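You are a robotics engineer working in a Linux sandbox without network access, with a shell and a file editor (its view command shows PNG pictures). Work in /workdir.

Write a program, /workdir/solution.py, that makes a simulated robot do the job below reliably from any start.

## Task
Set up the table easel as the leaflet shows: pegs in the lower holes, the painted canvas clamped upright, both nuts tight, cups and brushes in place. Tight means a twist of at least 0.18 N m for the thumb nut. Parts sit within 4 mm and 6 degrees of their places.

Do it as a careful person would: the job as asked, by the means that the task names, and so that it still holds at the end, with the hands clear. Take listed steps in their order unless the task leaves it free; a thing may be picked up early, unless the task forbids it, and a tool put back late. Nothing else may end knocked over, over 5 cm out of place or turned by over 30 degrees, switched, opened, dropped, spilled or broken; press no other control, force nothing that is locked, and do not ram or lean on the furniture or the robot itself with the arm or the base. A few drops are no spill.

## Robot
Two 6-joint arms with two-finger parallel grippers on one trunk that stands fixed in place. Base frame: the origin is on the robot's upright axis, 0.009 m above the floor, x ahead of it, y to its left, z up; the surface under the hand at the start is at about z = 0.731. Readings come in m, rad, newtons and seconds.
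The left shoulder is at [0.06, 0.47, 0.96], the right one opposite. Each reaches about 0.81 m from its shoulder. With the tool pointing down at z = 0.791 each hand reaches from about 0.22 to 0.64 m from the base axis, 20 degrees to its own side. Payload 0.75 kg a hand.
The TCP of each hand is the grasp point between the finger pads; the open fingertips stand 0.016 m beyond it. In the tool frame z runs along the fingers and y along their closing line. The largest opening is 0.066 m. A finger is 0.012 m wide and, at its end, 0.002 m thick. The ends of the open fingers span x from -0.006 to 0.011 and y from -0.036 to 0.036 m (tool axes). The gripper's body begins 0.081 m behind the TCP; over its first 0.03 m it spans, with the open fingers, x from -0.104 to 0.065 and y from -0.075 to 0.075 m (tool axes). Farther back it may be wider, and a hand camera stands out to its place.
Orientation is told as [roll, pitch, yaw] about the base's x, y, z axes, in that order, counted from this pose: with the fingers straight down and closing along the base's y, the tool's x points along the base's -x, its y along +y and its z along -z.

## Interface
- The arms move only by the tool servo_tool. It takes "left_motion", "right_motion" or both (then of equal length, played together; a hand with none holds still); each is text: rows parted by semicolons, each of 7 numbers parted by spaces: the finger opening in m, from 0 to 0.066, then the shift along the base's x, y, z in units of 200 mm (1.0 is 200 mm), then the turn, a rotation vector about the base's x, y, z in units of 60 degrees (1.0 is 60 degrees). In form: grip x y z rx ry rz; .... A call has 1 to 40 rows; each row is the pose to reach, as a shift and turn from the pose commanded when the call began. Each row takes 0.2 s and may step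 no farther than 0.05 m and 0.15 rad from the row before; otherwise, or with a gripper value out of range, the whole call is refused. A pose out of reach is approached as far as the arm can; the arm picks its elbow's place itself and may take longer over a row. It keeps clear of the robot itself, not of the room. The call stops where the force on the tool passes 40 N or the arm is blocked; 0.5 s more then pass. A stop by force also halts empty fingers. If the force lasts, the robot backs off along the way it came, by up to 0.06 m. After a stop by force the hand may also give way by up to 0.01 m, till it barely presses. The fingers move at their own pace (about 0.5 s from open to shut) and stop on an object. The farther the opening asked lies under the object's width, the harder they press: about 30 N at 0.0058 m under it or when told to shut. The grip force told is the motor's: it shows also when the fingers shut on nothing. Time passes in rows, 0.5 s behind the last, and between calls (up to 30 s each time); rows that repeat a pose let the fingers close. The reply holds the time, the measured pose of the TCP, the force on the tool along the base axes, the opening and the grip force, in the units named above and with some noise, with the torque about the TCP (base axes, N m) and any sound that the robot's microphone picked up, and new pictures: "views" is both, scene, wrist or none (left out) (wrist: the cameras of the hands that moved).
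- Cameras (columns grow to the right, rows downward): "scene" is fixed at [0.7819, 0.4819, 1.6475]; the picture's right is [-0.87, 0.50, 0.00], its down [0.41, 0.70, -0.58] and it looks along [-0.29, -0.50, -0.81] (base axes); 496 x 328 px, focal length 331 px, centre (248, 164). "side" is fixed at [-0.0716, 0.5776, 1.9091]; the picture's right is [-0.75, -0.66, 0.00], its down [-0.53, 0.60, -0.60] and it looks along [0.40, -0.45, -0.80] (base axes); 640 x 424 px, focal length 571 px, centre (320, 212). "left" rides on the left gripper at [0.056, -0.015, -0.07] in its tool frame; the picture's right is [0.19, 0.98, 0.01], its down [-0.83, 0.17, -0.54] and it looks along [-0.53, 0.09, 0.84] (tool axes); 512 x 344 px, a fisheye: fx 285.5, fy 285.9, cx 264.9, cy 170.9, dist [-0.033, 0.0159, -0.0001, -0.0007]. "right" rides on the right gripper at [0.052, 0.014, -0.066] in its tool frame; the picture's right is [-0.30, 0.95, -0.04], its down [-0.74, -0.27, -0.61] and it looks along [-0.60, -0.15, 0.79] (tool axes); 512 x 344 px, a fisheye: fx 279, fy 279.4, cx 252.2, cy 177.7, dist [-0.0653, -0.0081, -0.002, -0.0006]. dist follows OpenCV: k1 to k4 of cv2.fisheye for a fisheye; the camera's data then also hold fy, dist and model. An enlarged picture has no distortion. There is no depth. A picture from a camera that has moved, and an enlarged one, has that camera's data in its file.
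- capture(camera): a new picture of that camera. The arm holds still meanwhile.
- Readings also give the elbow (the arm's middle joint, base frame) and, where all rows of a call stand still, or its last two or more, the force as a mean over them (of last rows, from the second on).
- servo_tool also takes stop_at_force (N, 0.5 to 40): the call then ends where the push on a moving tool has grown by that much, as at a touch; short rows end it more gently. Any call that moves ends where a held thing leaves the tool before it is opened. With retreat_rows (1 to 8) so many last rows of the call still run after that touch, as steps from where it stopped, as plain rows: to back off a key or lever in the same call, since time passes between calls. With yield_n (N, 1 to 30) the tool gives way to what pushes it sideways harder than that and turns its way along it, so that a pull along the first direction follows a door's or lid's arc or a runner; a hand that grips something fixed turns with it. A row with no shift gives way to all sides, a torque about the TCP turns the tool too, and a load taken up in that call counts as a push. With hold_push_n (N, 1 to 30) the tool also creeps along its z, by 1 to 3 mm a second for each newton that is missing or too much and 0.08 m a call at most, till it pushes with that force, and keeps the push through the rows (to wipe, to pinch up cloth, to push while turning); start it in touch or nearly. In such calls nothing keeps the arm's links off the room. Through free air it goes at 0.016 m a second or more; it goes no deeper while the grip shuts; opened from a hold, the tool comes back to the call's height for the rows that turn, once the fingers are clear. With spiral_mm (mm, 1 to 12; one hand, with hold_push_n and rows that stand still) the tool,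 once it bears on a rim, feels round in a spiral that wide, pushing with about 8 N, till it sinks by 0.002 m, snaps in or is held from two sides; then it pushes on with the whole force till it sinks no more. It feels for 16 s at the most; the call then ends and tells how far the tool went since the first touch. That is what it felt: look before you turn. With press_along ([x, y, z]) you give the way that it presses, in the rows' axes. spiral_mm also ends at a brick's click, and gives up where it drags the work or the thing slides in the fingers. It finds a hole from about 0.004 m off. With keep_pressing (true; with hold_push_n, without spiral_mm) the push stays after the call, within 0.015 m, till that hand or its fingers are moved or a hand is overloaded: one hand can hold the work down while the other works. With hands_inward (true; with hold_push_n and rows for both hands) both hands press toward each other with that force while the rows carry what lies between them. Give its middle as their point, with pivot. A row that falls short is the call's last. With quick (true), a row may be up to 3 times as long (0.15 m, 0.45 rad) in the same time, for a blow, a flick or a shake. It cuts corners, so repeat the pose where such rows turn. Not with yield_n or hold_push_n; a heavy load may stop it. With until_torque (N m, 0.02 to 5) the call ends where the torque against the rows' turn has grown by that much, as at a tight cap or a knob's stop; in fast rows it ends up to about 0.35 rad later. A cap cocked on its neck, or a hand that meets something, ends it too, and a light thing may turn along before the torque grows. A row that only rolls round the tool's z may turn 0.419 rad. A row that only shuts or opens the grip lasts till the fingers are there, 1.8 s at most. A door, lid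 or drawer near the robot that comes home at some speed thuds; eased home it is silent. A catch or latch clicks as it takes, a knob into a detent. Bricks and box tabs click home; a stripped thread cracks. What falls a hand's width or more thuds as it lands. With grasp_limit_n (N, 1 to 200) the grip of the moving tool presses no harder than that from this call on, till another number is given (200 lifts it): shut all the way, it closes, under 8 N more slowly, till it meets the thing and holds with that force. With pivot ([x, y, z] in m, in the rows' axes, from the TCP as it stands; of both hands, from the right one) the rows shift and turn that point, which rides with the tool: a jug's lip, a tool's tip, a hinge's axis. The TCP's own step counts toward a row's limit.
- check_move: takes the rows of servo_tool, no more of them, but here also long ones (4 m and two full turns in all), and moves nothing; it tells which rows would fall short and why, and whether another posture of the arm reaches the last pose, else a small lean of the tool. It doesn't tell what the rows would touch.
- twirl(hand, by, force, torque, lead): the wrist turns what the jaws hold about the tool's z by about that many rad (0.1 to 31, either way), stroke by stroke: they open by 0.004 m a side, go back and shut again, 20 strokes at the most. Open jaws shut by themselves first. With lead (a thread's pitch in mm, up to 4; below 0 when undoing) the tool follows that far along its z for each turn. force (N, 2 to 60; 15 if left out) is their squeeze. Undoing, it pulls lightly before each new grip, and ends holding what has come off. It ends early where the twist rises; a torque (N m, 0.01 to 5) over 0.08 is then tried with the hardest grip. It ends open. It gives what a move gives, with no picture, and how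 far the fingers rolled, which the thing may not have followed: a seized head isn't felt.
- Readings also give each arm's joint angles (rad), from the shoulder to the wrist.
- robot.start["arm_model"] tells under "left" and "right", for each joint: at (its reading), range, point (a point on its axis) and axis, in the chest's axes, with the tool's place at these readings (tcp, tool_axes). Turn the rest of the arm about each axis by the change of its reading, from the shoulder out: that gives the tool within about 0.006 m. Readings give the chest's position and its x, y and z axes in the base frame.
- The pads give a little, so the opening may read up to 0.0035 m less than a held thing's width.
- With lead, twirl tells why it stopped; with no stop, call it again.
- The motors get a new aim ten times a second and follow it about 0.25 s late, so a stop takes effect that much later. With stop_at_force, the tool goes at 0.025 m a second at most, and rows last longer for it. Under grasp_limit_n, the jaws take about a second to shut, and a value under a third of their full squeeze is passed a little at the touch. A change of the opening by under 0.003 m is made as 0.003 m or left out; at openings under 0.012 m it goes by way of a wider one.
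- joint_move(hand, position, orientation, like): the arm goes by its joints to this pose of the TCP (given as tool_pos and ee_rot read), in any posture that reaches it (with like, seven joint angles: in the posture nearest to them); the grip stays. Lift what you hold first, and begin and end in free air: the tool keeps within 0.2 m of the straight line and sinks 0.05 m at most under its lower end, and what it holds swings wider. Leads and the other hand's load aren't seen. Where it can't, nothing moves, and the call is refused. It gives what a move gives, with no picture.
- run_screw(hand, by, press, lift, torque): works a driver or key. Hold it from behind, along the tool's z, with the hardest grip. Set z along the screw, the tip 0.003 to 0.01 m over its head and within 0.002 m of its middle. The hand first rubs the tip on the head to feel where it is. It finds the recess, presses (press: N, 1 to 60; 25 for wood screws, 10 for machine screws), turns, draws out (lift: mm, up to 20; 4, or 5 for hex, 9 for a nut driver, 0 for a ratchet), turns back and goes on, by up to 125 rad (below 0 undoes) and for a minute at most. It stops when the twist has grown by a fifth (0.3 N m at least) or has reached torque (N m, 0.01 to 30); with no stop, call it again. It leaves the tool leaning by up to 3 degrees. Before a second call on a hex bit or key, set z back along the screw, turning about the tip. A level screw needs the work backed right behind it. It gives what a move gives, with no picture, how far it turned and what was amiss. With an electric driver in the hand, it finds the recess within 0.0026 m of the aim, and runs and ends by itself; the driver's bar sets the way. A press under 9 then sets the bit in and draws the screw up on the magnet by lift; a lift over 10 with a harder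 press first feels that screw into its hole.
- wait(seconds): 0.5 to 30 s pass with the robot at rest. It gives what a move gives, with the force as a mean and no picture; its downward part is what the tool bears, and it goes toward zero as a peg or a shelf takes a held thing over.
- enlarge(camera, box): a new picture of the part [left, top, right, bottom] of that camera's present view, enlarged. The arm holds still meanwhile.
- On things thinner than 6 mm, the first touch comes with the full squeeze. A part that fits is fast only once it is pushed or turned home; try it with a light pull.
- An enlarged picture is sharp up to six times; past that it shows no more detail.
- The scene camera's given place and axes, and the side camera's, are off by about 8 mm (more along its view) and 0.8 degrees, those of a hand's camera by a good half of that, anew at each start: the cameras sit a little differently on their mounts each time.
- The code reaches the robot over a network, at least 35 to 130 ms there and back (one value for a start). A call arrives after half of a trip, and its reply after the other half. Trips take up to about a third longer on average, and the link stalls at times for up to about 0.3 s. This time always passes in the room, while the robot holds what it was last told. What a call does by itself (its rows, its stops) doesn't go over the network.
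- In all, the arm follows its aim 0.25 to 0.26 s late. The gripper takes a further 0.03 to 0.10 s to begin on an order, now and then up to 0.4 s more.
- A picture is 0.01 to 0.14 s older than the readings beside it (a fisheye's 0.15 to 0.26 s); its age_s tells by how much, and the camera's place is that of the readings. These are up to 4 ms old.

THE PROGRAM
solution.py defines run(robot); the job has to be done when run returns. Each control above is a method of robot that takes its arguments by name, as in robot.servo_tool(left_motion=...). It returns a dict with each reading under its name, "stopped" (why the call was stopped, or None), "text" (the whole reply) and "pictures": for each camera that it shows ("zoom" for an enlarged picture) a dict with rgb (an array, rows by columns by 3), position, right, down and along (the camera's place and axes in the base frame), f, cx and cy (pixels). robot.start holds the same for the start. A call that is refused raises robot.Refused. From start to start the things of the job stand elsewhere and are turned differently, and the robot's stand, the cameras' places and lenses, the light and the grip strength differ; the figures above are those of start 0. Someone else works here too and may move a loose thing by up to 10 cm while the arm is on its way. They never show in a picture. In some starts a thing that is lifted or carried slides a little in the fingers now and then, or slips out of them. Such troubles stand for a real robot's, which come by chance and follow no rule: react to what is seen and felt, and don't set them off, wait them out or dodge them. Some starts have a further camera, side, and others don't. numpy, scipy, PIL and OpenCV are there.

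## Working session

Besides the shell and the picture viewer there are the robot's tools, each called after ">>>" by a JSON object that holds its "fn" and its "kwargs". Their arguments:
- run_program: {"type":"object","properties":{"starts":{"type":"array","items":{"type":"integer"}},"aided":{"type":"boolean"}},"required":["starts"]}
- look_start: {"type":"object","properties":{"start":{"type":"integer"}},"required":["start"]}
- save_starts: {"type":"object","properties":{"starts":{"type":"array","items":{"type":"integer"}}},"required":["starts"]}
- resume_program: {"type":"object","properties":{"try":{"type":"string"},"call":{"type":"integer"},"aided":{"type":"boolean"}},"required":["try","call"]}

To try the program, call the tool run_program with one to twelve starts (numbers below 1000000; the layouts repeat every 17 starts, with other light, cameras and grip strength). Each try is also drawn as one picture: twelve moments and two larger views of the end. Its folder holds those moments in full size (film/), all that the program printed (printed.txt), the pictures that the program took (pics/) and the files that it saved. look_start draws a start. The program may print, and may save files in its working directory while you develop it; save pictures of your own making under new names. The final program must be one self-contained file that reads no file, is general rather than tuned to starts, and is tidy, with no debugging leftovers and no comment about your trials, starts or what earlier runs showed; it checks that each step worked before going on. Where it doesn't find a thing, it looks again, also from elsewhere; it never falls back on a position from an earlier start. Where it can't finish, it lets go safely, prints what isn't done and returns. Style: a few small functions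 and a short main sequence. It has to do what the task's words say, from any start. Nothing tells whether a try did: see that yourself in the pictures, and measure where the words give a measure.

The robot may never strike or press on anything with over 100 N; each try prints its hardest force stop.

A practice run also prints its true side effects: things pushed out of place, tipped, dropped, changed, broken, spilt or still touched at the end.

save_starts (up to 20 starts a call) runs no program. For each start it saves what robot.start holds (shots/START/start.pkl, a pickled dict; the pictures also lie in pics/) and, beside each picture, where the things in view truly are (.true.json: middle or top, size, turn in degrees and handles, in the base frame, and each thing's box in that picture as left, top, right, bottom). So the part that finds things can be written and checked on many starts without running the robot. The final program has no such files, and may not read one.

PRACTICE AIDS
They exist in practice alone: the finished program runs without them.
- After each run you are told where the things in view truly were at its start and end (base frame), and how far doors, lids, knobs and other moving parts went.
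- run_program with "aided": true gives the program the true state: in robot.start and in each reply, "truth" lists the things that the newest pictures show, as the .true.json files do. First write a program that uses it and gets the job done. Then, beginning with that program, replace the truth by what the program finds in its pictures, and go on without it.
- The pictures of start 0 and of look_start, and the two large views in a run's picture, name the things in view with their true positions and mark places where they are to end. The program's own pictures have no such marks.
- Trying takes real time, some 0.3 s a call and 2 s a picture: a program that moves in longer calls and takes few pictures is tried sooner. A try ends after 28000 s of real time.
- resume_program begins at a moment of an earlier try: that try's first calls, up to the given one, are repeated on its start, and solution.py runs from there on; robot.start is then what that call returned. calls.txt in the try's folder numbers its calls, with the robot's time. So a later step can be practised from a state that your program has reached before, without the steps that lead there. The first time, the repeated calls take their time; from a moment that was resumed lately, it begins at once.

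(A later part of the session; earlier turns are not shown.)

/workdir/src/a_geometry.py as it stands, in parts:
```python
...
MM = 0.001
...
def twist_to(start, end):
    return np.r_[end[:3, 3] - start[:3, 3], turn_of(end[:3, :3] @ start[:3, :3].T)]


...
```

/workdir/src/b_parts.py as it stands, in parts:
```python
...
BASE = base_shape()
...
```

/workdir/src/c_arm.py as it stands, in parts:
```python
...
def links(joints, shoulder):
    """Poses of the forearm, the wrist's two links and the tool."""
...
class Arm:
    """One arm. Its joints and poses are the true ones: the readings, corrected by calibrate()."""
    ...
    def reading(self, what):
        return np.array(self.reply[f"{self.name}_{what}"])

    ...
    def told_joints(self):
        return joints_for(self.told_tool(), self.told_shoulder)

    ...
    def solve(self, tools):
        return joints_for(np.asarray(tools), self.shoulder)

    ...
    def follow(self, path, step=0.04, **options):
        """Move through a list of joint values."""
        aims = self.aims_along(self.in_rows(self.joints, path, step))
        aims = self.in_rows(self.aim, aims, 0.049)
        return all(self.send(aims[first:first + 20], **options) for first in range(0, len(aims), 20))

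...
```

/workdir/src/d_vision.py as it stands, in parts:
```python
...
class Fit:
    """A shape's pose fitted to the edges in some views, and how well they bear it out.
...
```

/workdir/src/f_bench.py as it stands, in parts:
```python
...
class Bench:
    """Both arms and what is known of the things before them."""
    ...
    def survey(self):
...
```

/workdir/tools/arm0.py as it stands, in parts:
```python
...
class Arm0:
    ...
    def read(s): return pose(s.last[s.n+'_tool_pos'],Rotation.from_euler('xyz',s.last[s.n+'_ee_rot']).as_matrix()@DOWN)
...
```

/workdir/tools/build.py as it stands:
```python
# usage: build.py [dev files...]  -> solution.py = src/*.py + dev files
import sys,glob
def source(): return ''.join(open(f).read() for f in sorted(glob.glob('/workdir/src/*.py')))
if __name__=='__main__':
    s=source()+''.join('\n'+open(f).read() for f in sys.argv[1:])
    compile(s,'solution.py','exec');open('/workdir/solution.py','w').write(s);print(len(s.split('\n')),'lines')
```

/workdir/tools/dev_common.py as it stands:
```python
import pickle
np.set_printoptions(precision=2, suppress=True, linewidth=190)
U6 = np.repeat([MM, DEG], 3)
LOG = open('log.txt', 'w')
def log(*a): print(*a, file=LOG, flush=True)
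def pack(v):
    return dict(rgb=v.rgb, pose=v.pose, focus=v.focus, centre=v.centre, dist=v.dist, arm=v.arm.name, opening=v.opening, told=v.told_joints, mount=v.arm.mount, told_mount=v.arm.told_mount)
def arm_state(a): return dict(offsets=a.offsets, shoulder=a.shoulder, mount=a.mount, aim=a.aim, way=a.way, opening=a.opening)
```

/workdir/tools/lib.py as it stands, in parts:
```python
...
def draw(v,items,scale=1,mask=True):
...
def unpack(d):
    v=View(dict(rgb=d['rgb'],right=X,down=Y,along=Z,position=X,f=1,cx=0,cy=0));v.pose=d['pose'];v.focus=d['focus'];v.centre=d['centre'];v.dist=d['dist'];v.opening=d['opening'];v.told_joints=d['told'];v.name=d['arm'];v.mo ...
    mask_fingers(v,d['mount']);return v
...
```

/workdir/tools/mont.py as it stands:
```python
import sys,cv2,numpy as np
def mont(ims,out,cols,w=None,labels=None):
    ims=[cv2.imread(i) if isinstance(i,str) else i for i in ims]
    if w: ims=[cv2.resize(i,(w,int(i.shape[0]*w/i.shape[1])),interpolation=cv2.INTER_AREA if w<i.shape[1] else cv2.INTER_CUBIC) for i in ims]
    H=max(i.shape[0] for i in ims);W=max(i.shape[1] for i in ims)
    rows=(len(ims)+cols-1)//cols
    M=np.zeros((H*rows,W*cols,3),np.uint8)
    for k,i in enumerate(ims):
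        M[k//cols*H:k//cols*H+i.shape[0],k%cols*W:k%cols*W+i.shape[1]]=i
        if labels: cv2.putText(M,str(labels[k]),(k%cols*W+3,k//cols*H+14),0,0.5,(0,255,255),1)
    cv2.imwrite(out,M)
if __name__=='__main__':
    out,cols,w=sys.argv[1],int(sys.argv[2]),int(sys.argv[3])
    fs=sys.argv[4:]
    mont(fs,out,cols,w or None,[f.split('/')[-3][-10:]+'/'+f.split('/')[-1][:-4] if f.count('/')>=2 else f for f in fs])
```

View /workdir/tmp/m.png

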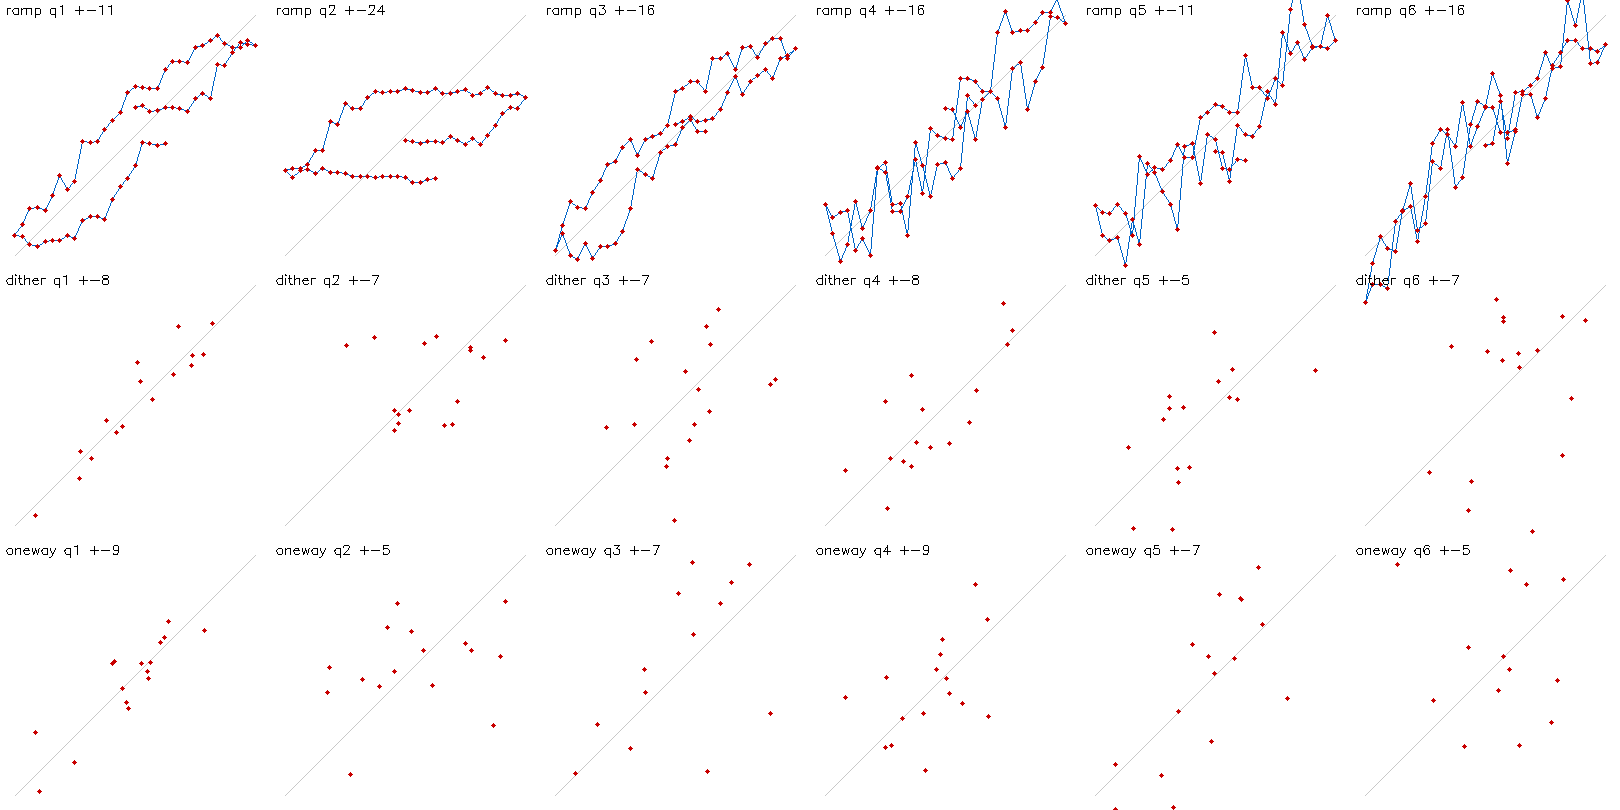

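```bash
cd /workdir && cat > tmp/c5.py <<'E'
exec(open('/workdir/tools/lib.py').read())
a0,D=pickle.load(open(sorted(glob.glob('runs/*/D.pkl'))[-1],'rb')); sh=np.array([.06,-.47,.96])
J=np.array([d[5][[0,1,3,4,5,6]] for d in D]); Q=np.array([d[2]+a0 for d in D]); print('reading vs ik',((J-Q)*1000).std(0),((J+Q)*1000).std(0))
for k in('dither','oneway'):
    E=np.array([twist_to(links(a0+d[1],sh)[-1],links(a0+d[2],sh)[-1]) for d in D if d[0]==k])*1000; print(k,E.std(0)); 
    R=np.array([d[2]-d[1] for d in D if d[0]==k])*1000; print(np.corrcoef(R.T))
print(((np.array([d[2]-d[1] for d in D[20:44]]))*1000).T.round(1))
E
python tmp/c5.py
```

```text
reading vs ik [0.64 0.78 1.1  1.16 1.22 1.36] [11.65 16.84 15.87 17.13 11.4  17.03]
dither [0.75 0.77 1.64 3.46 3.08 3.39]
[[ 1.    0.22 -0.    0.22  0.17 -0.43]
 [ 0.22  1.   -0.46  0.52  0.25 -0.49]
 [-0.   -0.46  1.   -0.22 -0.2   0.21]
 [ 0.22  0.52 -0.22  1.    0.45 -0.81]
 [ 0.17  0.25 -0.2   0.45  1.   -0.21]
 [-0.43 -0.49  0.21 -0.81 -0.21  1.  ]]
oneway [0.81 0.82 0.81 1.93 2.01 2.17]
[[ 1.   -0.36  0.08 -0.17  0.36  0.36]
 [-0.36  1.   -0.84  0.58  0.39 -0.61]
 [ 0.08 -0.84  1.   -0.71 -0.63  0.7 ]
 [-0.17  0.58 -0.71  1.    0.54 -0.73]
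 [ 0.36  0.39 -0.63  0.54  1.   -0.31]
 [ 0.36 -0.61  0.7  -0.73 -0.31  1.  ]]
[[ -5.7  -4.3  -4.   -3.8  -3.3  -4.   -3.2  -2.5  -2.5  -3.6  -2.9  -2.1  -1.3  -1.1  -2.4  -2.4  -2.6  -3.   -2.3  -1.6  -4.5  -4.6  -2.6  -3.8]
 [  9.8  12.5  12.9  13.9  16.6  17.7  18.9  20.4  22.8  23.5  25.   27.   28.7  29.6  31.3  32.6  34.2  34.5  33.8  35.4  37.8  35.1  37.3  32.9]
 [  5.1   4.2   6.7   7.5   5.6   8.7   9.1  10.1   6.7   9.   10.   10.1  10.6   7.    7.1   7.6   8.2   7.1  10.3  10.1   9.3  10.    8.8   8.2]
 [ 10.4  10.4  11.4  12.1  15.9  14.1   7.3   8.3  10.6  12.   13.    5.9   7.    8.3  10.4   2.6   8.2   4.2   3.2   4.3  10.4  12.1   7.5   6. ]
 [  2.3   7.5   5.1  -1.3   0.1  -1.1   0.6   1.3   5.    0.4   1.1   2.4   3.3   3.2   3.5   0.4   1.2   3.1   2.2   2.1   2.9   3.    5.4  -1.2]
 [ -6.5  -5.5  -6.1  -6.9 -10.3 -11.7  -7.7  -6.7 -10.4  -9.8  -8.8  -4.4  -3.4  -5.   -6.6   0.3  -4.6  -2.   -0.3  -1.3  -7.4 -12.3  -6.7  -6.2]]
```

```bash
cd /workdir && cat > tmp/c6.py <<'E'
exec(open('/workdir/tools/lib.py').read())
sh=np.array([.06,-.47,.96])
def jac(q): T=links(q,sh)[-1]; return np.array([twist_to(T,links(q+e*1e-5,sh)[-1]) for e in np.eye(6)]).T/1e-5
a0,D=pickle.load(open('runs/019_start0/D.pkl','rb'))
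tau=np.array([-jac(a0+d[2]).T@np.r_[d[3],d[4]] for d in D]); dq=np.array([d[1]-d[2] for d in D])
for j in range(6): print(j,np.polyfit(dq[:69,j],tau[:69,j],1),'up',tau[10:17,j].mean().round(2),'down',tau[38:49,j].mean().round(2),'oneway',tau[-16:,j].mean().round(2),tau[-16:,j].std().round(2))
D=pickle.load(open('runs/016_start0/D.pkl','rb'))
for a,q,F,T in D: print((a-q)*1000,-jac(q).T@np.r_[F,T],F)
E
python tmp/c6.py
```

```text
0 [ 9.87 -0.11] up 0.06 down -0.17 oneway -0.11 0.25
1 [41.29  0.4 ] up 0.29 down -1.12 oneway 0.21 0.31
2 [84.42  0.25] up 0.17 down -0.46 oneway 0.18 0.3
3 [ 6.9  -0.01] up 0.06 down -0.14 oneway 0.04 0.09
4 [24.52  0.05] up 0.02 down 0.11 oneway 0.08 0.14
5 [ 0.56 -0.01] up 0.01 down 0.01 oneway 0.02 0.02
[-2.48 -4.98  1.36 -4.87 -5.25  5.82] [ 0.17  0.38  0.52  0.11  0.1  -0.02] [1.1 0.7 0.6]
[  4.91 -28.85 -12.42   1.59  -2.27   0.45] [ 0.24 -0.84 -0.36 -0.07 -0.06 -0.02] [ 0.8  0.3 -1.5]
[  4.63 -29.64  -7.6   -5.58  -6.88   5.7 ] [ 0.12 -0.37 -0.2  -0.01 -0.03  0.  ] [ 0.2 -0.1 -0.7]
[ 4.89 -6.6   3.01 -5.65  0.59  7.14] [-0.38  1.01  0.56  0.12  0.02  0.06] [-0.6  0.4  2. ]
[ 2.46 -4.52  4.53  0.9   1.21  3.71] [ 0.17  1.81  0.79  0.15 -0.15  0.01] [-0.6 -0.9  3.6]
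[ 2.02 -3.01  6.39  3.31 -6.33  9.08] [-0.21  2.33  1.1   0.19 -0.18  0.02] [-1.2 -0.3  4.7]
[ 1.84  1.4   7.39  1.86 -6.62  8.14] [-0.1   4.06  2.33  0.51  0.03  0.05] [-0.5 -0.1  7.6]
[ 2.24  4.65 10.4   2.64 -7.74 12.26] [ 0.18  5.1   2.83  0.73 -0.08  0.07] [-0.6 -0.8  9.5]
[ 6.15  9.55  5.96 13.15  1.94  6.1 ] [ 0.39  5.2   2.96  0.79 -0.02  0.07] [-0.1 -1.   9.5]
[  0.   -18.02  -7.     0.    -2.     0.  ] [ 0.5   1.88  0.79  0.15 -0.16 -0.12] [-0.5 -1.6  3.4]
[ -0.03 -17.64  -7.73   0.4   -1.81  -0.52] [ 0.45  1.77  0.83  0.2  -0.08 -0.05] [-0.1 -1.3  3.2]
```

```bash
cd /workdir && cat > tmp/e3.py <<'E'
SAMPLES = []
def travel(self, path, step=0.04):
    before = self.joints if len(path) == 1 else path[-2]
    done = self.follow(path, step)
    SAMPLES.append((self.name, self.aim.copy(), self.told_joints(), path[-1] - before, done, self.reading('wrist_force'), self.reading('ft_torque')))
    return done
Arm.travel = travel
def run(robot):
    t0 = time.time()
    b = Bench(robot)
    for a in b.arms: a.aim = a.told_joints()
    first = [a.aim.copy() for a in b.arms]
    views = b.survey()
    print('survey', round(time.time() - t0), 's; sightings', len(b.sightings))
    E = np.array([twist_to(b.base.pose, v.pose @ f) / U6 for v, f, k in b.sightings]); log(E)
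    print('resid rms', np.sqrt((E ** 2).mean(0)))
    pickle.dump(dict(first=first, samples=SAMPLES, views=[pack(v) for v in views], sight=[(pack(v), f, k) for v, f, k in b.sightings], base=b.base.pose, arms=[arm_state(a) for a in b.arms], truth=robot.start.get('truth')), open('survey.pkl', 'wb'))
E
python tools/build.py tools/dev_common.py tmp/e3.py
```

```text
1392 lines
```

>>> {"fn": "run_program", "kwargs": {"starts": [2,6,7,10,12,15], "aided": true}}

```text
start 2: the program ran to its end; ended at 108 s after 72 calls; force stops 0; side effects: none; picture: runs/020_start2/film.png
truly, at the start (base frame, m): easel base middle [0.408, 0.069, 0.767], turned -87.0 degrees; easel upright middle [0.566, 0.175, 0.854], turned 94.0 degrees; rest peg middle [0.553, -0.152, 0.753], turned -166.0 degrees; easel upright middle [0.576, 0.035, 0.854], turned -89.0 degrees; rest peg middle [0.312, -0.053, 0.753], turned 40.0 degrees; cross rail middle [0.257, 0.412, 0.743], turned -89.0 degrees; picture ledge middle [0.383, 0.35, 0.747], turned 87.0 degrees; top clamp middle [0.476, 0.368, 0.746], turned 81.0 degrees; head rail middle [0.576, 0.388, 0.742], turned 62.0 degrees; painted canvas middle [0.601, -0.199, 0.786], turned 94.0 degrees; dipper cup middle [0.318, -0.275, 0.755], turned 47.0 degrees; dipper cup middle [0.355, -0.318, 0.755], turned 149.0 degrees; blue stencil brush middle [0.491, -0.295, 0.797], turned -172.0 degrees; green stencil brush middle [0.493, -0.167, 0.792], turned 110.0 degrees; yellow stencil brush middle [0.501, -0.205, 0.787], turned 105.0 degrees; thumb nut middle [0.587, -0.3, 0.744], turned -1.0 degrees
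truly, at the end (base frame, m): easel base middle [0.408, 0.069, 0.767], turned -87.0 degrees; easel upright middle [0.566, 0.175, 0.854], turned 94.0 degrees; rest peg middle [0.553, -0.152, 0.753], turned -166.0 degrees; easel upright middle [0.576, 0.035, 0.854], turned -89.0 degrees; rest peg middle [0.312, -0.053, 0.753], turned 40.0 degrees; cross rail middle [0.257, 0.412, 0.743], turned -89.0 degrees; picture ledge middle [0.383, 0.35, 0.747], turned 87.0 degrees; top clamp middle [0.476, 0.368, 0.746], turned 81.0 degrees; head rail middle [0.576, 0.388, 0.742], turned 62.0 degrees; painted canvas middle [0.601, -0.199, 0.786], turned 94.0 degrees; dipper cup middle [0.318, -0.275, 0.755], turned 47.0 degrees; dipper cup middle [0.355, -0.318, 0.755], turned 149.0 degrees; blue stencil brush middle [0.491, -0.295, 0.797], turned -172.0 degrees; green stencil brush middle [0.493, -0.167, 0.792], turned 110.0 degrees; yellow stencil brush middle [0.501, -0.205, 0.787], turned 105.0 degrees; thumb nut middle [0.587, -0.3, 0.744], turned -1.0 degrees
survey 99 s; sightings 13
resid rms [0.09 0.11 0.42 0.07 0.13 0.03]

start 6: the program ran to its end; ended at 110 s after 73 calls; force stops 0; side effects: none; picture: runs/020_start6/film.png
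truly, at the start (base frame, m): easel base middle [0.456, -0.051, 0.772], turned 78.0 degrees; easel upright middle [0.631, 0.079, 0.858], turned 86.0 degrees; rest peg middle [0.535, -0.26, 0.757], turned 90.0 degrees; easel upright middle [0.619, -0.06, 0.858], turned 85.0 degrees; rest peg middle [0.369, -0.223, 0.757], turned 99.0 degrees; cross rail middle [0.361, 0.251, 0.747], turned 84.0 degrees; picture ledge middle [0.451, 0.269, 0.751], turned 78.0 degrees; top clamp middle [0.555, 0.27, 0.75], turned -82.0 degrees; head rail middle [0.644, 0.275, 0.746], turned 91.0 degrees; painted canvas middle [0.609, -0.295, 0.79], turned 85.0 degrees; dipper cup middle [0.419, -0.25, 0.76], turned -107.0 degrees; dipper cup middle [0.458, -0.471, 0.754], turned -64.0 degrees; blue stencil brush middle [0.5, -0.326, 0.801], turned 17.0 degrees; green stencil brush middle [0.509, -0.287, 0.796], turned -66.0 degrees; yellow stencil brush middle [0.515, -0.222, 0.791], turned -64.0 degrees; thumb nut middle [0.619, -0.404, 0.748], turned -27.0 degrees
truly, at the end (base frame, m): easel base middle [0.456, -0.051, 0.772], turned 78.0 degrees; easel upright middle [0.631, 0.079, 0.858], turned 86.0 degrees; rest peg middle [0.535, -0.26, 0.757], turned 90.0 degrees; easel upright middle [0.619, -0.06, 0.858], turned 85.0 degrees; rest peg middle [0.369, -0.223, 0.757], turned 99.0 degrees; cross rail middle [0.361, 0.251, 0.747], turned 84.0 degrees; picture ledge middle [0.451, 0.269, 0.751], turned 78.0 degrees; top clamp middle [0.555, 0.27, 0.75], turned -82.0 degrees; head rail middle [0.644, 0.275, 0.746], turned 91.0 degrees; painted canvas middle [0.609, -0.295, 0.79], turned 85.0 degrees; dipper cup middle [0.419, -0.25, 0.76], turned -107.0 degrees; dipper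 cup middle [0.458, -0.471, 0.754], turned -64.0 degrees; blue stencil brush middle [0.5, -0.326, 0.801], turned 17.0 degrees; green stencil brush middle [0.509, -0.287, 0.796], turned -66.0 degrees; yellow stencil brush middle [0.515, -0.222, 0.791], turned -64.0 degrees; thumb nut middle [0.619, -0.404, 0.748], turned -27.0 degrees
survey 105 s; sightings 11
resid rms [0.43 0.8  1.56 0.17 0.2  0.06]

start 7: the program crashed; ended at 37 s after 38 calls; force stops 0; side effects: none; picture: runs/020_start7/film.png
truly, at the start (base frame, m): easel base middle [0.373, -0.008, 0.771], turned -87.0 degrees; easel upright middle [0.572, 0.103, 0.858], turned 88.0 degrees; rest peg middle [0.594, -0.341, 0.757], turned -36.0 degrees; easel upright middle [0.567, -0.037, 0.858], turned 88.0 degrees; rest peg middle [0.334, -0.288, 0.757], turned -79.0 degrees; cross rail middle [0.31, 0.292, 0.747], turned 86.0 degrees; picture ledge middle [0.402, 0.28, 0.751], turned 83.0 degrees; top clamp middle [0.485, 0.259, 0.75], turned 93.0 degrees; head rail middle [0.575, 0.267, 0.746], turned 101.0 degrees; painted canvas middle [0.568, -0.272, 0.79], turned 88.0 degrees; dipper cup middle [0.262, -0.061, 0.757], turned -17.0 degrees; dipper cup middle [0.423, -0.391, 0.759], turned -89.0 degrees; blue stencil brush middle [0.453, -0.247, 0.801], turned -156.0 degrees; green stencil brush middle [0.47, -0.203, 0.796], turned 160.0 degrees; yellow stencil brush middle [0.465, -0.333, 0.791], turned 52.0 degrees; thumb nut middle [0.259, -0.396, 0.742], turned -125.0 degrees
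truly, at the end (base frame, m): easel base middle [0.373, -0.008, 0.771], turned -87.0 degrees; easel upright middle [0.572, 0.103, 0.858], turned 88.0 degrees; rest peg middle [0.594, -0.341, 0.757], turned -36.0 degrees; easel upright middle [0.567, -0.037, 0.858], turned 88.0 degrees; rest peg middle [0.334, -0.288, 0.757], turned -79.0 degrees; cross rail middle [0.31, 0.292, 0.747], turned 86.0 degrees; picture ledge middle [0.402, 0.28, 0.751], turned 83.0 degrees; top clamp middle [0.485, 0.259, 0.75], turned 93.0 degrees; head rail middle [0.575, 0.267, 0.746], turned 101.0 degrees; painted canvas middle [0.568, -0.272, 0.79], turned 88.0 degrees; dipper cup middle [0.262, -0.061, 0.757], turned -17.0 degrees; dipper cup middle [0.423, -0.391, 0.759], turned -89.0 degrees; blue stencil brush middle [0.453, -0.247, 0.801], turned -156.0 degrees; green stencil brush middle [0.47, -0.203, 0.796], turned 160.0 degrees; yellow stencil brush middle [0.465, -0.333, 0.791], turned 52.0 degrees; thumb nut middle [0.259, -0.396, 0.742], turned -125.0 degrees
Traceback (most recent call last):
  File "solution.py", line 1387, in run
    views = b.survey()
  File "solution.py", line 1223, in survey
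    for joints in self.varied_postures(arm, 5):
                  ~~~~~~~~~~~~~~~~~~~~^^^^^^^^
  File "solution.py", line 1209, in varied_postures
    chosen.append(joints[cdist(joints * weights, np.array(chosen) * weights).min(1).argmax()])
                         ~~~~~~~~~~~~~~~~~~~~~~~~~~~~~~~~~~~~~~~~~~~~~~~~~~~~~~~~~~~~~~~~~^^
ValueError: attempt to get argmax of an empty sequence

start 10: the program ran to its end; ended at 116 s after 74 calls; force stops 0; side effects: none; picture: runs/020_start10/film.png
truly, at the start (base frame, m): easel base middle [0.416, -0.008, 0.771], turned -88.0 degrees; easel upright middle [0.581, 0.099, 0.857], turned -84.0 degrees; rest peg middle [0.493, -0.237, 0.757], turned 52.0 degrees; easel upright middle [0.569, -0.037, 0.857], turned 100.0 degrees; rest peg middle [0.306, -0.231, 0.751], turned -9.0 degrees; cross rail middle [0.305, 0.254, 0.747], turned -93.0 degrees; picture ledge middle [0.487, 0.246, 0.75], turned 110.0 degrees; top clamp middle [0.377, 0.248, 0.75], turned -93.0 degrees; head rail middle [0.562, 0.278, 0.746], turned 96.0 degrees; painted canvas middle [0.631, -0.273, 0.79], turned 96.0 degrees; dipper cup middle [0.444, -0.286, 0.759], turned -112.0 degrees; dipper cup middle [0.586, -0.357, 0.759], turned -108.0 degrees; blue stencil brush middle [0.539, -0.348, 0.8], turned 111.0 degrees; green stencil brush middle [0.527, -0.308, 0.795], turned 158.0 degrees; yellow stencil brush middle [0.525, -0.219, 0.79], turned 69.0 degrees; thumb nut middle [0.325, -0.333, 0.745], turned -5.0 degrees
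truly, at the end (base frame, m): easel base middle [0.416, -0.008, 0.771], turned -88.0 degrees; easel upright middle [0.581, 0.099, 0.857], turned -84.0 degrees; rest peg middle [0.493, -0.237, 0.757], turned 52.0 degrees; easel upright middle [0.569, -0.037, 0.857], turned 100.0 degrees; rest peg middle [0.306, -0.231, 0.751], turned -9.0 degrees; cross rail middle [0.305, 0.254, 0.747], turned -93.0 degrees; picture ledge middle [0.487, 0.246, 0.75], turned 110.0 degrees; top clamp middle [0.377, 0.248, 0.75], turned -93.0 degrees; head rail middle [0.562, 0.278, 0.746], turned 96.0 degrees; painted canvas middle [0.631, -0.273, 0.79], turned 96.0 degrees; dipper cup middle [0.444, -0.286, 0.759], turned -112.0 degrees; dipper cup middle [0.586, -0.357, 0.759], turned -108.0 degrees; blue stencil brush middle [0.539, -0.348, 0.8], turned 111.0 degrees; green stencil brush middle [0.527, -0.308, 0.795], turned 158.0 degrees; yellow stencil brush middle [0.525, -0.219, 0.79], turned 69.0 degrees; thumb nut middle [0.325, -0.333, 0.745], turned -5.0 degrees
survey 110 s; sightings 12
resid rms [0.24 0.22 0.66 0.1  0.16 0.04]

start 12: the program ran to its end; ended at 117 s after 75 calls; force stops 0; side effects: none; picture: runs/020_start12/film.png
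truly, at the start (base frame, m): easel base middle [0.391, -0.045, 0.771], turned 107.0 degrees; easel upright middle [0.617, 0.047, 0.857], turned 92.0 degrees; rest peg middle [0.472, -0.289, 0.757], turned 6.0 degrees; easel upright middle [0.593, -0.11, 0.857], turned 88.0 degrees; rest peg middle [0.324, -0.233, 0.757], turned -167.0 degrees; cross rail middle [0.354, 0.242, 0.747], turned -100.0 degrees; picture ledge middle [0.44, 0.248, 0.75], turned -95.0 degrees; top clamp middle [0.552, 0.205, 0.75], turned 106.0 degrees; head rail middle [0.673, 0.262, 0.745], turned 23.0 degrees; painted canvas middle [0.622, -0.328, 0.79], turned 89.0 degrees; dipper cup middle [0.564, -0.297, 0.759], turned -42.0 degrees; dipper cup middle [0.594, -0.427, 0.759], turned -91.0 degrees; blue stencil brush middle [0.501, -0.319, 0.8], turned 25.0 degrees; green stencil brush middle [0.512, -0.283, 0.795], turned 172.0 degrees; yellow stencil brush middle [0.522, -0.413, 0.79], turned -123.0 degrees; thumb nut middle [0.308, -0.328, 0.743], turned -51.0 degrees
truly, at the end (base frame, m): easel base middle [0.391, -0.045, 0.771], turned 107.0 degrees; easel upright middle [0.617, 0.047, 0.857], turned 92.0 degrees; rest peg middle [0.472, -0.289, 0.757], turned 6.0 degrees; easel upright middle [0.593, -0.11, 0.857], turned 88.0 degrees; rest peg middle [0.324, -0.233, 0.757], turned -167.0 degrees; cross rail middle [0.354, 0.242, 0.747], turned -100.0 degrees; picture ledge middle [0.44, 0.248, 0.75], turned -95.0 degrees; top clamp middle [0.552, 0.205, 0.75], turned 106.0 degrees; head rail middle [0.673, 0.262, 0.745], turned 23.0 degrees; painted canvas middle [0.622, -0.328, 0.79], turned 89.0 degrees; dipper cup middle [0.564, -0.297, 0.759], turned -42.0 degrees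; dipper cup middle [0.594, -0.427, 0.759], turned -91.0 degrees; blue stencil brush middle [0.501, -0.319, 0.8], turned 25.0 degrees; green stencil brush middle [0.512, -0.283, 0.795], turned 172.0 degrees; yellow stencil brush middle [0.522, -0.413, 0.79], turned -123.0 degrees; thumb nut middle [0.308, -0.328, 0.743], turned -51.0 degrees
survey 106 s; sightings 11
resid rms [0.17 0.29 0.56 0.07 0.06 0.05]

start 15: the program ran to its end; ended at 124 s after 75 calls; force stops 0; side effects: none; picture: runs/020_start15/film.png
truly, at the start (base frame, m): easel base middle [0.428, -0.025, 0.783], turned -77.0 degrees; easel upright middle [0.6, 0.1, 0.869], turned 96.0 degrees; rest peg middle [0.336, -0.11, 0.768], turned -2.0 degrees; easel upright middle [0.613, -0.039, 0.869], turned 96.0 degrees; rest peg middle [0.357, -0.273, 0.768], turned 49.0 degrees; cross rail middle [0.291, 0.297, 0.758], turned -67.0 degrees; picture ledge middle [0.385, 0.238, 0.762], turned 94.0 degrees; top clamp middle [0.489, 0.256, 0.761], turned 122.0 degrees; head rail middle [0.592, 0.388, 0.757], turned 10.0 degrees; painted canvas middle [0.644, -0.273, 0.801], turned 95.0 degrees; dipper cup middle [0.316, -0.177, 0.768], turned -15.0 degrees; dipper cup middle [0.591, -0.321, 0.77], turned 102.0 degrees; blue stencil brush middle [0.55, -0.346, 0.812], turned -106.0 degrees; green stencil brush middle [0.519, -0.236, 0.807], turned -168.0 degrees; yellow stencil brush middle [0.544, -0.282, 0.802], turned -39.0 degrees; thumb nut middle [0.35, -0.435, 0.754], turned 18.0 degrees
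truly, at the end (base frame, m): easel base middle [0.428, -0.025, 0.783], turned -77.0 degrees; easel upright middle [0.6, 0.1, 0.869], turned 96.0 degrees; rest peg middle [0.336, -0.11, 0.768], turned -2.0 degrees; easel upright middle [0.613, -0.039, 0.869], turned 96.0 degrees; rest peg middle [0.357, -0.273, 0.768], turned 49.0 degrees; cross rail middle [0.291, 0.297, 0.758], turned -67.0 degrees; picture ledge middle [0.385, 0.238, 0.762], turned 94.0 degrees; top clamp middle [0.489, 0.256, 0.761], turned 122.0 degrees; head rail middle [0.592, 0.388, 0.757], turned 10.0 degrees; painted canvas middle [0.644, -0.273, 0.801], turned 95.0 degrees; dipper cup middle [0.316, -0.177, 0.768], turned -15.0 degrees; dipper cup middle [0.591, -0.321, 0.77], turned 102.0 degrees; blue stencil brush middle [0.55, -0.346, 0.812], turned -106.0 degrees; green stencil brush middle [0.519, -0.236, 0.807], turned -168.0 degrees; yellow stencil brush middle [0.544, -0.282, 0.802], turned -39.0 degrees; thumb nut middle [0.35, -0.435, 0.754], turned 18.0 degrees
survey 116 s; sightings 12
resid rms [0.2  0.32 0.38 0.08 0.15 0.06]
```

```bash
cd /workdir && cat > tmp/c7.py <<'E'
exec(open('/workdir/tools/lib.py').read())
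def jac(q,sh): T=links(q,sh)[-1]; return np.array([twist_to(T,links(q+e*1e-5,sh)[-1]) for e in np.eye(6)]).T/1e-5
def height(q):
    fo,fk,wr,tl=links(q,np.zeros(3)); return 0.9*fo[...,2,3]+ (0.4+0.55)*fk[...,2,3]+0.35*tl[...,2,3]
def grav(q): return (height(q+np.eye(6)*1e-5)-height(q))/1e-5*9.81
for f in sorted(glob.glob('runs/020*/survey.pkl')):
    S=pickle.load(open(f,'rb'))
    for n,s in(('left',1),('right',-1)):
        sh=np.array([.06,.47*s,.96]); A=[];y=[]
        for name,aim,q,d,done,F,T in S['samples']:
            if name!=n: continue
            J=jac(q,sh); Ji=np.linalg.inv(J); g=grav(q); w=np.sign(d); R=links(q,sh)[-1][:3,:3]
            H=np.c_[np.diag(g)[:,1:5],np.diag(w),np.diag(w*abs(g))[:,1:3],Ji[:,:3],Ji[:,3:]@R]
            C=Ji@np.diag(np.repeat([.8,2],3)**2)@Ji.T+np.diag(.7**2+(abs(d)<.04)*15.**2); W=np.linalg.cholesky(np.linalg.inv(C)).T
            A.append(W@H); y.append(W@(aim-q)*1000)
        A=np.vstack(A); y=np.concatenate(y); x=np.linalg.solve(A.T@A+np.eye(A.shape[1])*.01,A.T@y)
        print(f[9:16],n[0],'sag',x[:4],'f',x[4:10].round(1),'h',x[10:12],'bias',x[12:].round(1),'chi',(y-A@x).std().round(2))
print(grav(np.array([.887,.5,1.41,-.66,.83,1.06])))
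E
python tmp/c7.py
```

```text
start10 l sag [ 2.96  0.92 12.78 18.03] f [2.1 7.5 0.8 5.4 4.9 5.7] h [0.63 1.13] bias [  0.2   0.1 -11.6 -20.2  11.7  -1.2] chi 1.24
start10 r sag [ 2.52  1.69 16.49 16.91] f [0.2 7.1 7.7 4.3 2.4 3.6] h [0.99 0.  ] bias [ 0.3 -0.6 -6.2 12.2 10.3  0.2] chi 1.19
start12 l sag [ 2.41  1.7  17.63  7.83] f [-0.9  2.7 -1.5  5.   5.7  1.7] h [1.37 2.45] bias [ -0.6   0.5  -8.7 -19.5  11.5  -1.4] chi 1.01
start12 r sag [ 2.06  2.58 24.12  6.69] f [0.1 5.6 8.1 3.5 4.2 3.7] h [ 0.81 -0.34] bias [-0.4 -0.9 -4.6  8.4 10.6 -0.1] chi 1.15
start15 l sag [ 2.69  1.21 11.29  7.94] f [-0.2  7.9 -5.   5.3  3.9  3.4] h [0.74 3.28] bias [  0.5   0.2 -10.1 -17.7  12.3  -2.2] chi 1.18
start15 r sag [ 2.52  1.73 19.62  8.42] f [0.8 6.  1.3 3.1 3.8 3.5] h [1.01 2.08] bias [ 0.6 -0.5 -4.6  7.5 12.7 -0.7] chi 1.02
start2/ l sag [ 2.36  2.06 10.32  5.54] f [-0.9  9.5  0.8  4.8  3.9  3.6] h [0.76 2.38] bias [  0.4   0.8  -6.  -15.9   9.3  -2.2] chi 1.02
start2/ r sag [ 2.56  2.06 10.37  0.95] f [-0.8  2.8  5.4  3.5  4.1  2.4] h [1.25 0.45] bias [ 0.  -1.3 -6.6 13.8 12.   0.2] chi 1.09
start6/ l sag [  16.36  -36.74 -235.84  -15.39] f [ 25.9 158.9 -53.7  53.5  53.7  73.8] h [-14.87  21.74] bias [ 38.1 -19.7 -20.  -56.1  18.1  34.3] chi 51.43
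start6/ r sag [ 2.59  1.43 12.53  7.57] f [0.4 9.  4.6 3.7 3.8 3.5] h [0.61 0.94] bias [-0.4 -1.2 -6.5 11.5 15.3  0.8] chi 1.05
[ 0.   -8.14 -3.91 -0.29 -0.18  0.  ]
```

```bash
cd /workdir && cat > tmp/c8.py <<'E'
exec(open('/workdir/tools/lib.py').read())
S=pickle.load(open('runs/020_start6/survey.pkl','rb'))
for name,aim,q,d,done,F,T in S['samples']:
    if name=='left' and (abs(aim-q).max()>.08 or not done): print(aim,q,d,done,F)
ims=[]
for n in (6,10):
    S=pickle.load(open(f'runs/020_start{n}/survey.pkl','rb'))
    print([(v['arm'][0],'fish' if v['dist'] is not None else 'zoom') for v,_,_ in S['sight']])
    for k in (0,1,2,6,7,8):
        v=unpack(S['views'][k]); f=Fit([v],BASE,S['base'],[.01]*3+[.03]*3,reach=5*MM); print(k,round(f.support,2),f.count,end=' | ')
        if k in(0,2,6): ims.append(draw(v,[(BASE,S['base'])]))
    print()
import json
for f in sorted(glob.glob('runs/020_start7/pics/*.png'))[:20]:
    if int(f.split('/')[-1][:3])>0: ims.append(cv2.imread(f)) if len(ims)<9 else 0
cv2.imwrite('tmp/m.png',np.vstack([np.hstack(ims[k:k+3]) for k in(0,3,6)]))
E
python tmp/c8.py
```

```text
[-0.84  0.23  1.79 -0.72  0.41 -2.02] [-0.85  0.25  1.76 -0.57  0.43 -2.16] [ 0.19 -0.44  1.04 -0.78 -0.9   0.44] True [ 2.4 -2.6 -0.9]
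[-1.41  0.98  0.51  0.83  1.52  1.99] [-1.41  1.12  0.24  0.82  1.65  2.1 ] [-0.11  0.4  -0.6   0.13  0.22  1.33] True [-1.   2.6 -0.2]
[-1.09  0.31  1.51  0.34  0.71  2.81] [-1.4   1.12  0.22  0.8   1.65  2.17] [ 0.31 -0.79  1.29 -0.48 -0.95  0.7 ] True [-0.6  1.   0. ]
[('l', 'fish'), ('r', 'fish'), ('r', 'zoom'), ('r', 'zoom'), ('r', 'zoom'), ('r', 'zoom'), ('l', 'zoom'), ('l', 'zoom'), ('l', 'zoom'), ('l', 'zoom'), ('l', 'zoom')]
0 0.86 667 | 1 0.86 176 | 2 0.94 422 | 6 0.97 515 | 7 0.91 93 | 8 0.85 446 | 
[('l', 'fish'), ('r', 'fish'), ('r', 'zoom'), ('r', 'zoom'), ('r', 'zoom'), ('r', 'zoom'), ('r', 'zoom'), ('l', 'zoom'), ('l', 'zoom'), ('l', 'zoom'), ('l', 'zoom'), ('l', 'zoom')]
0 0.92 488 | 1 0.0 0 | 2 0.85 417 | 6 0.94 758 | 7 0.93 113 | 8 0.8 428 | 
```

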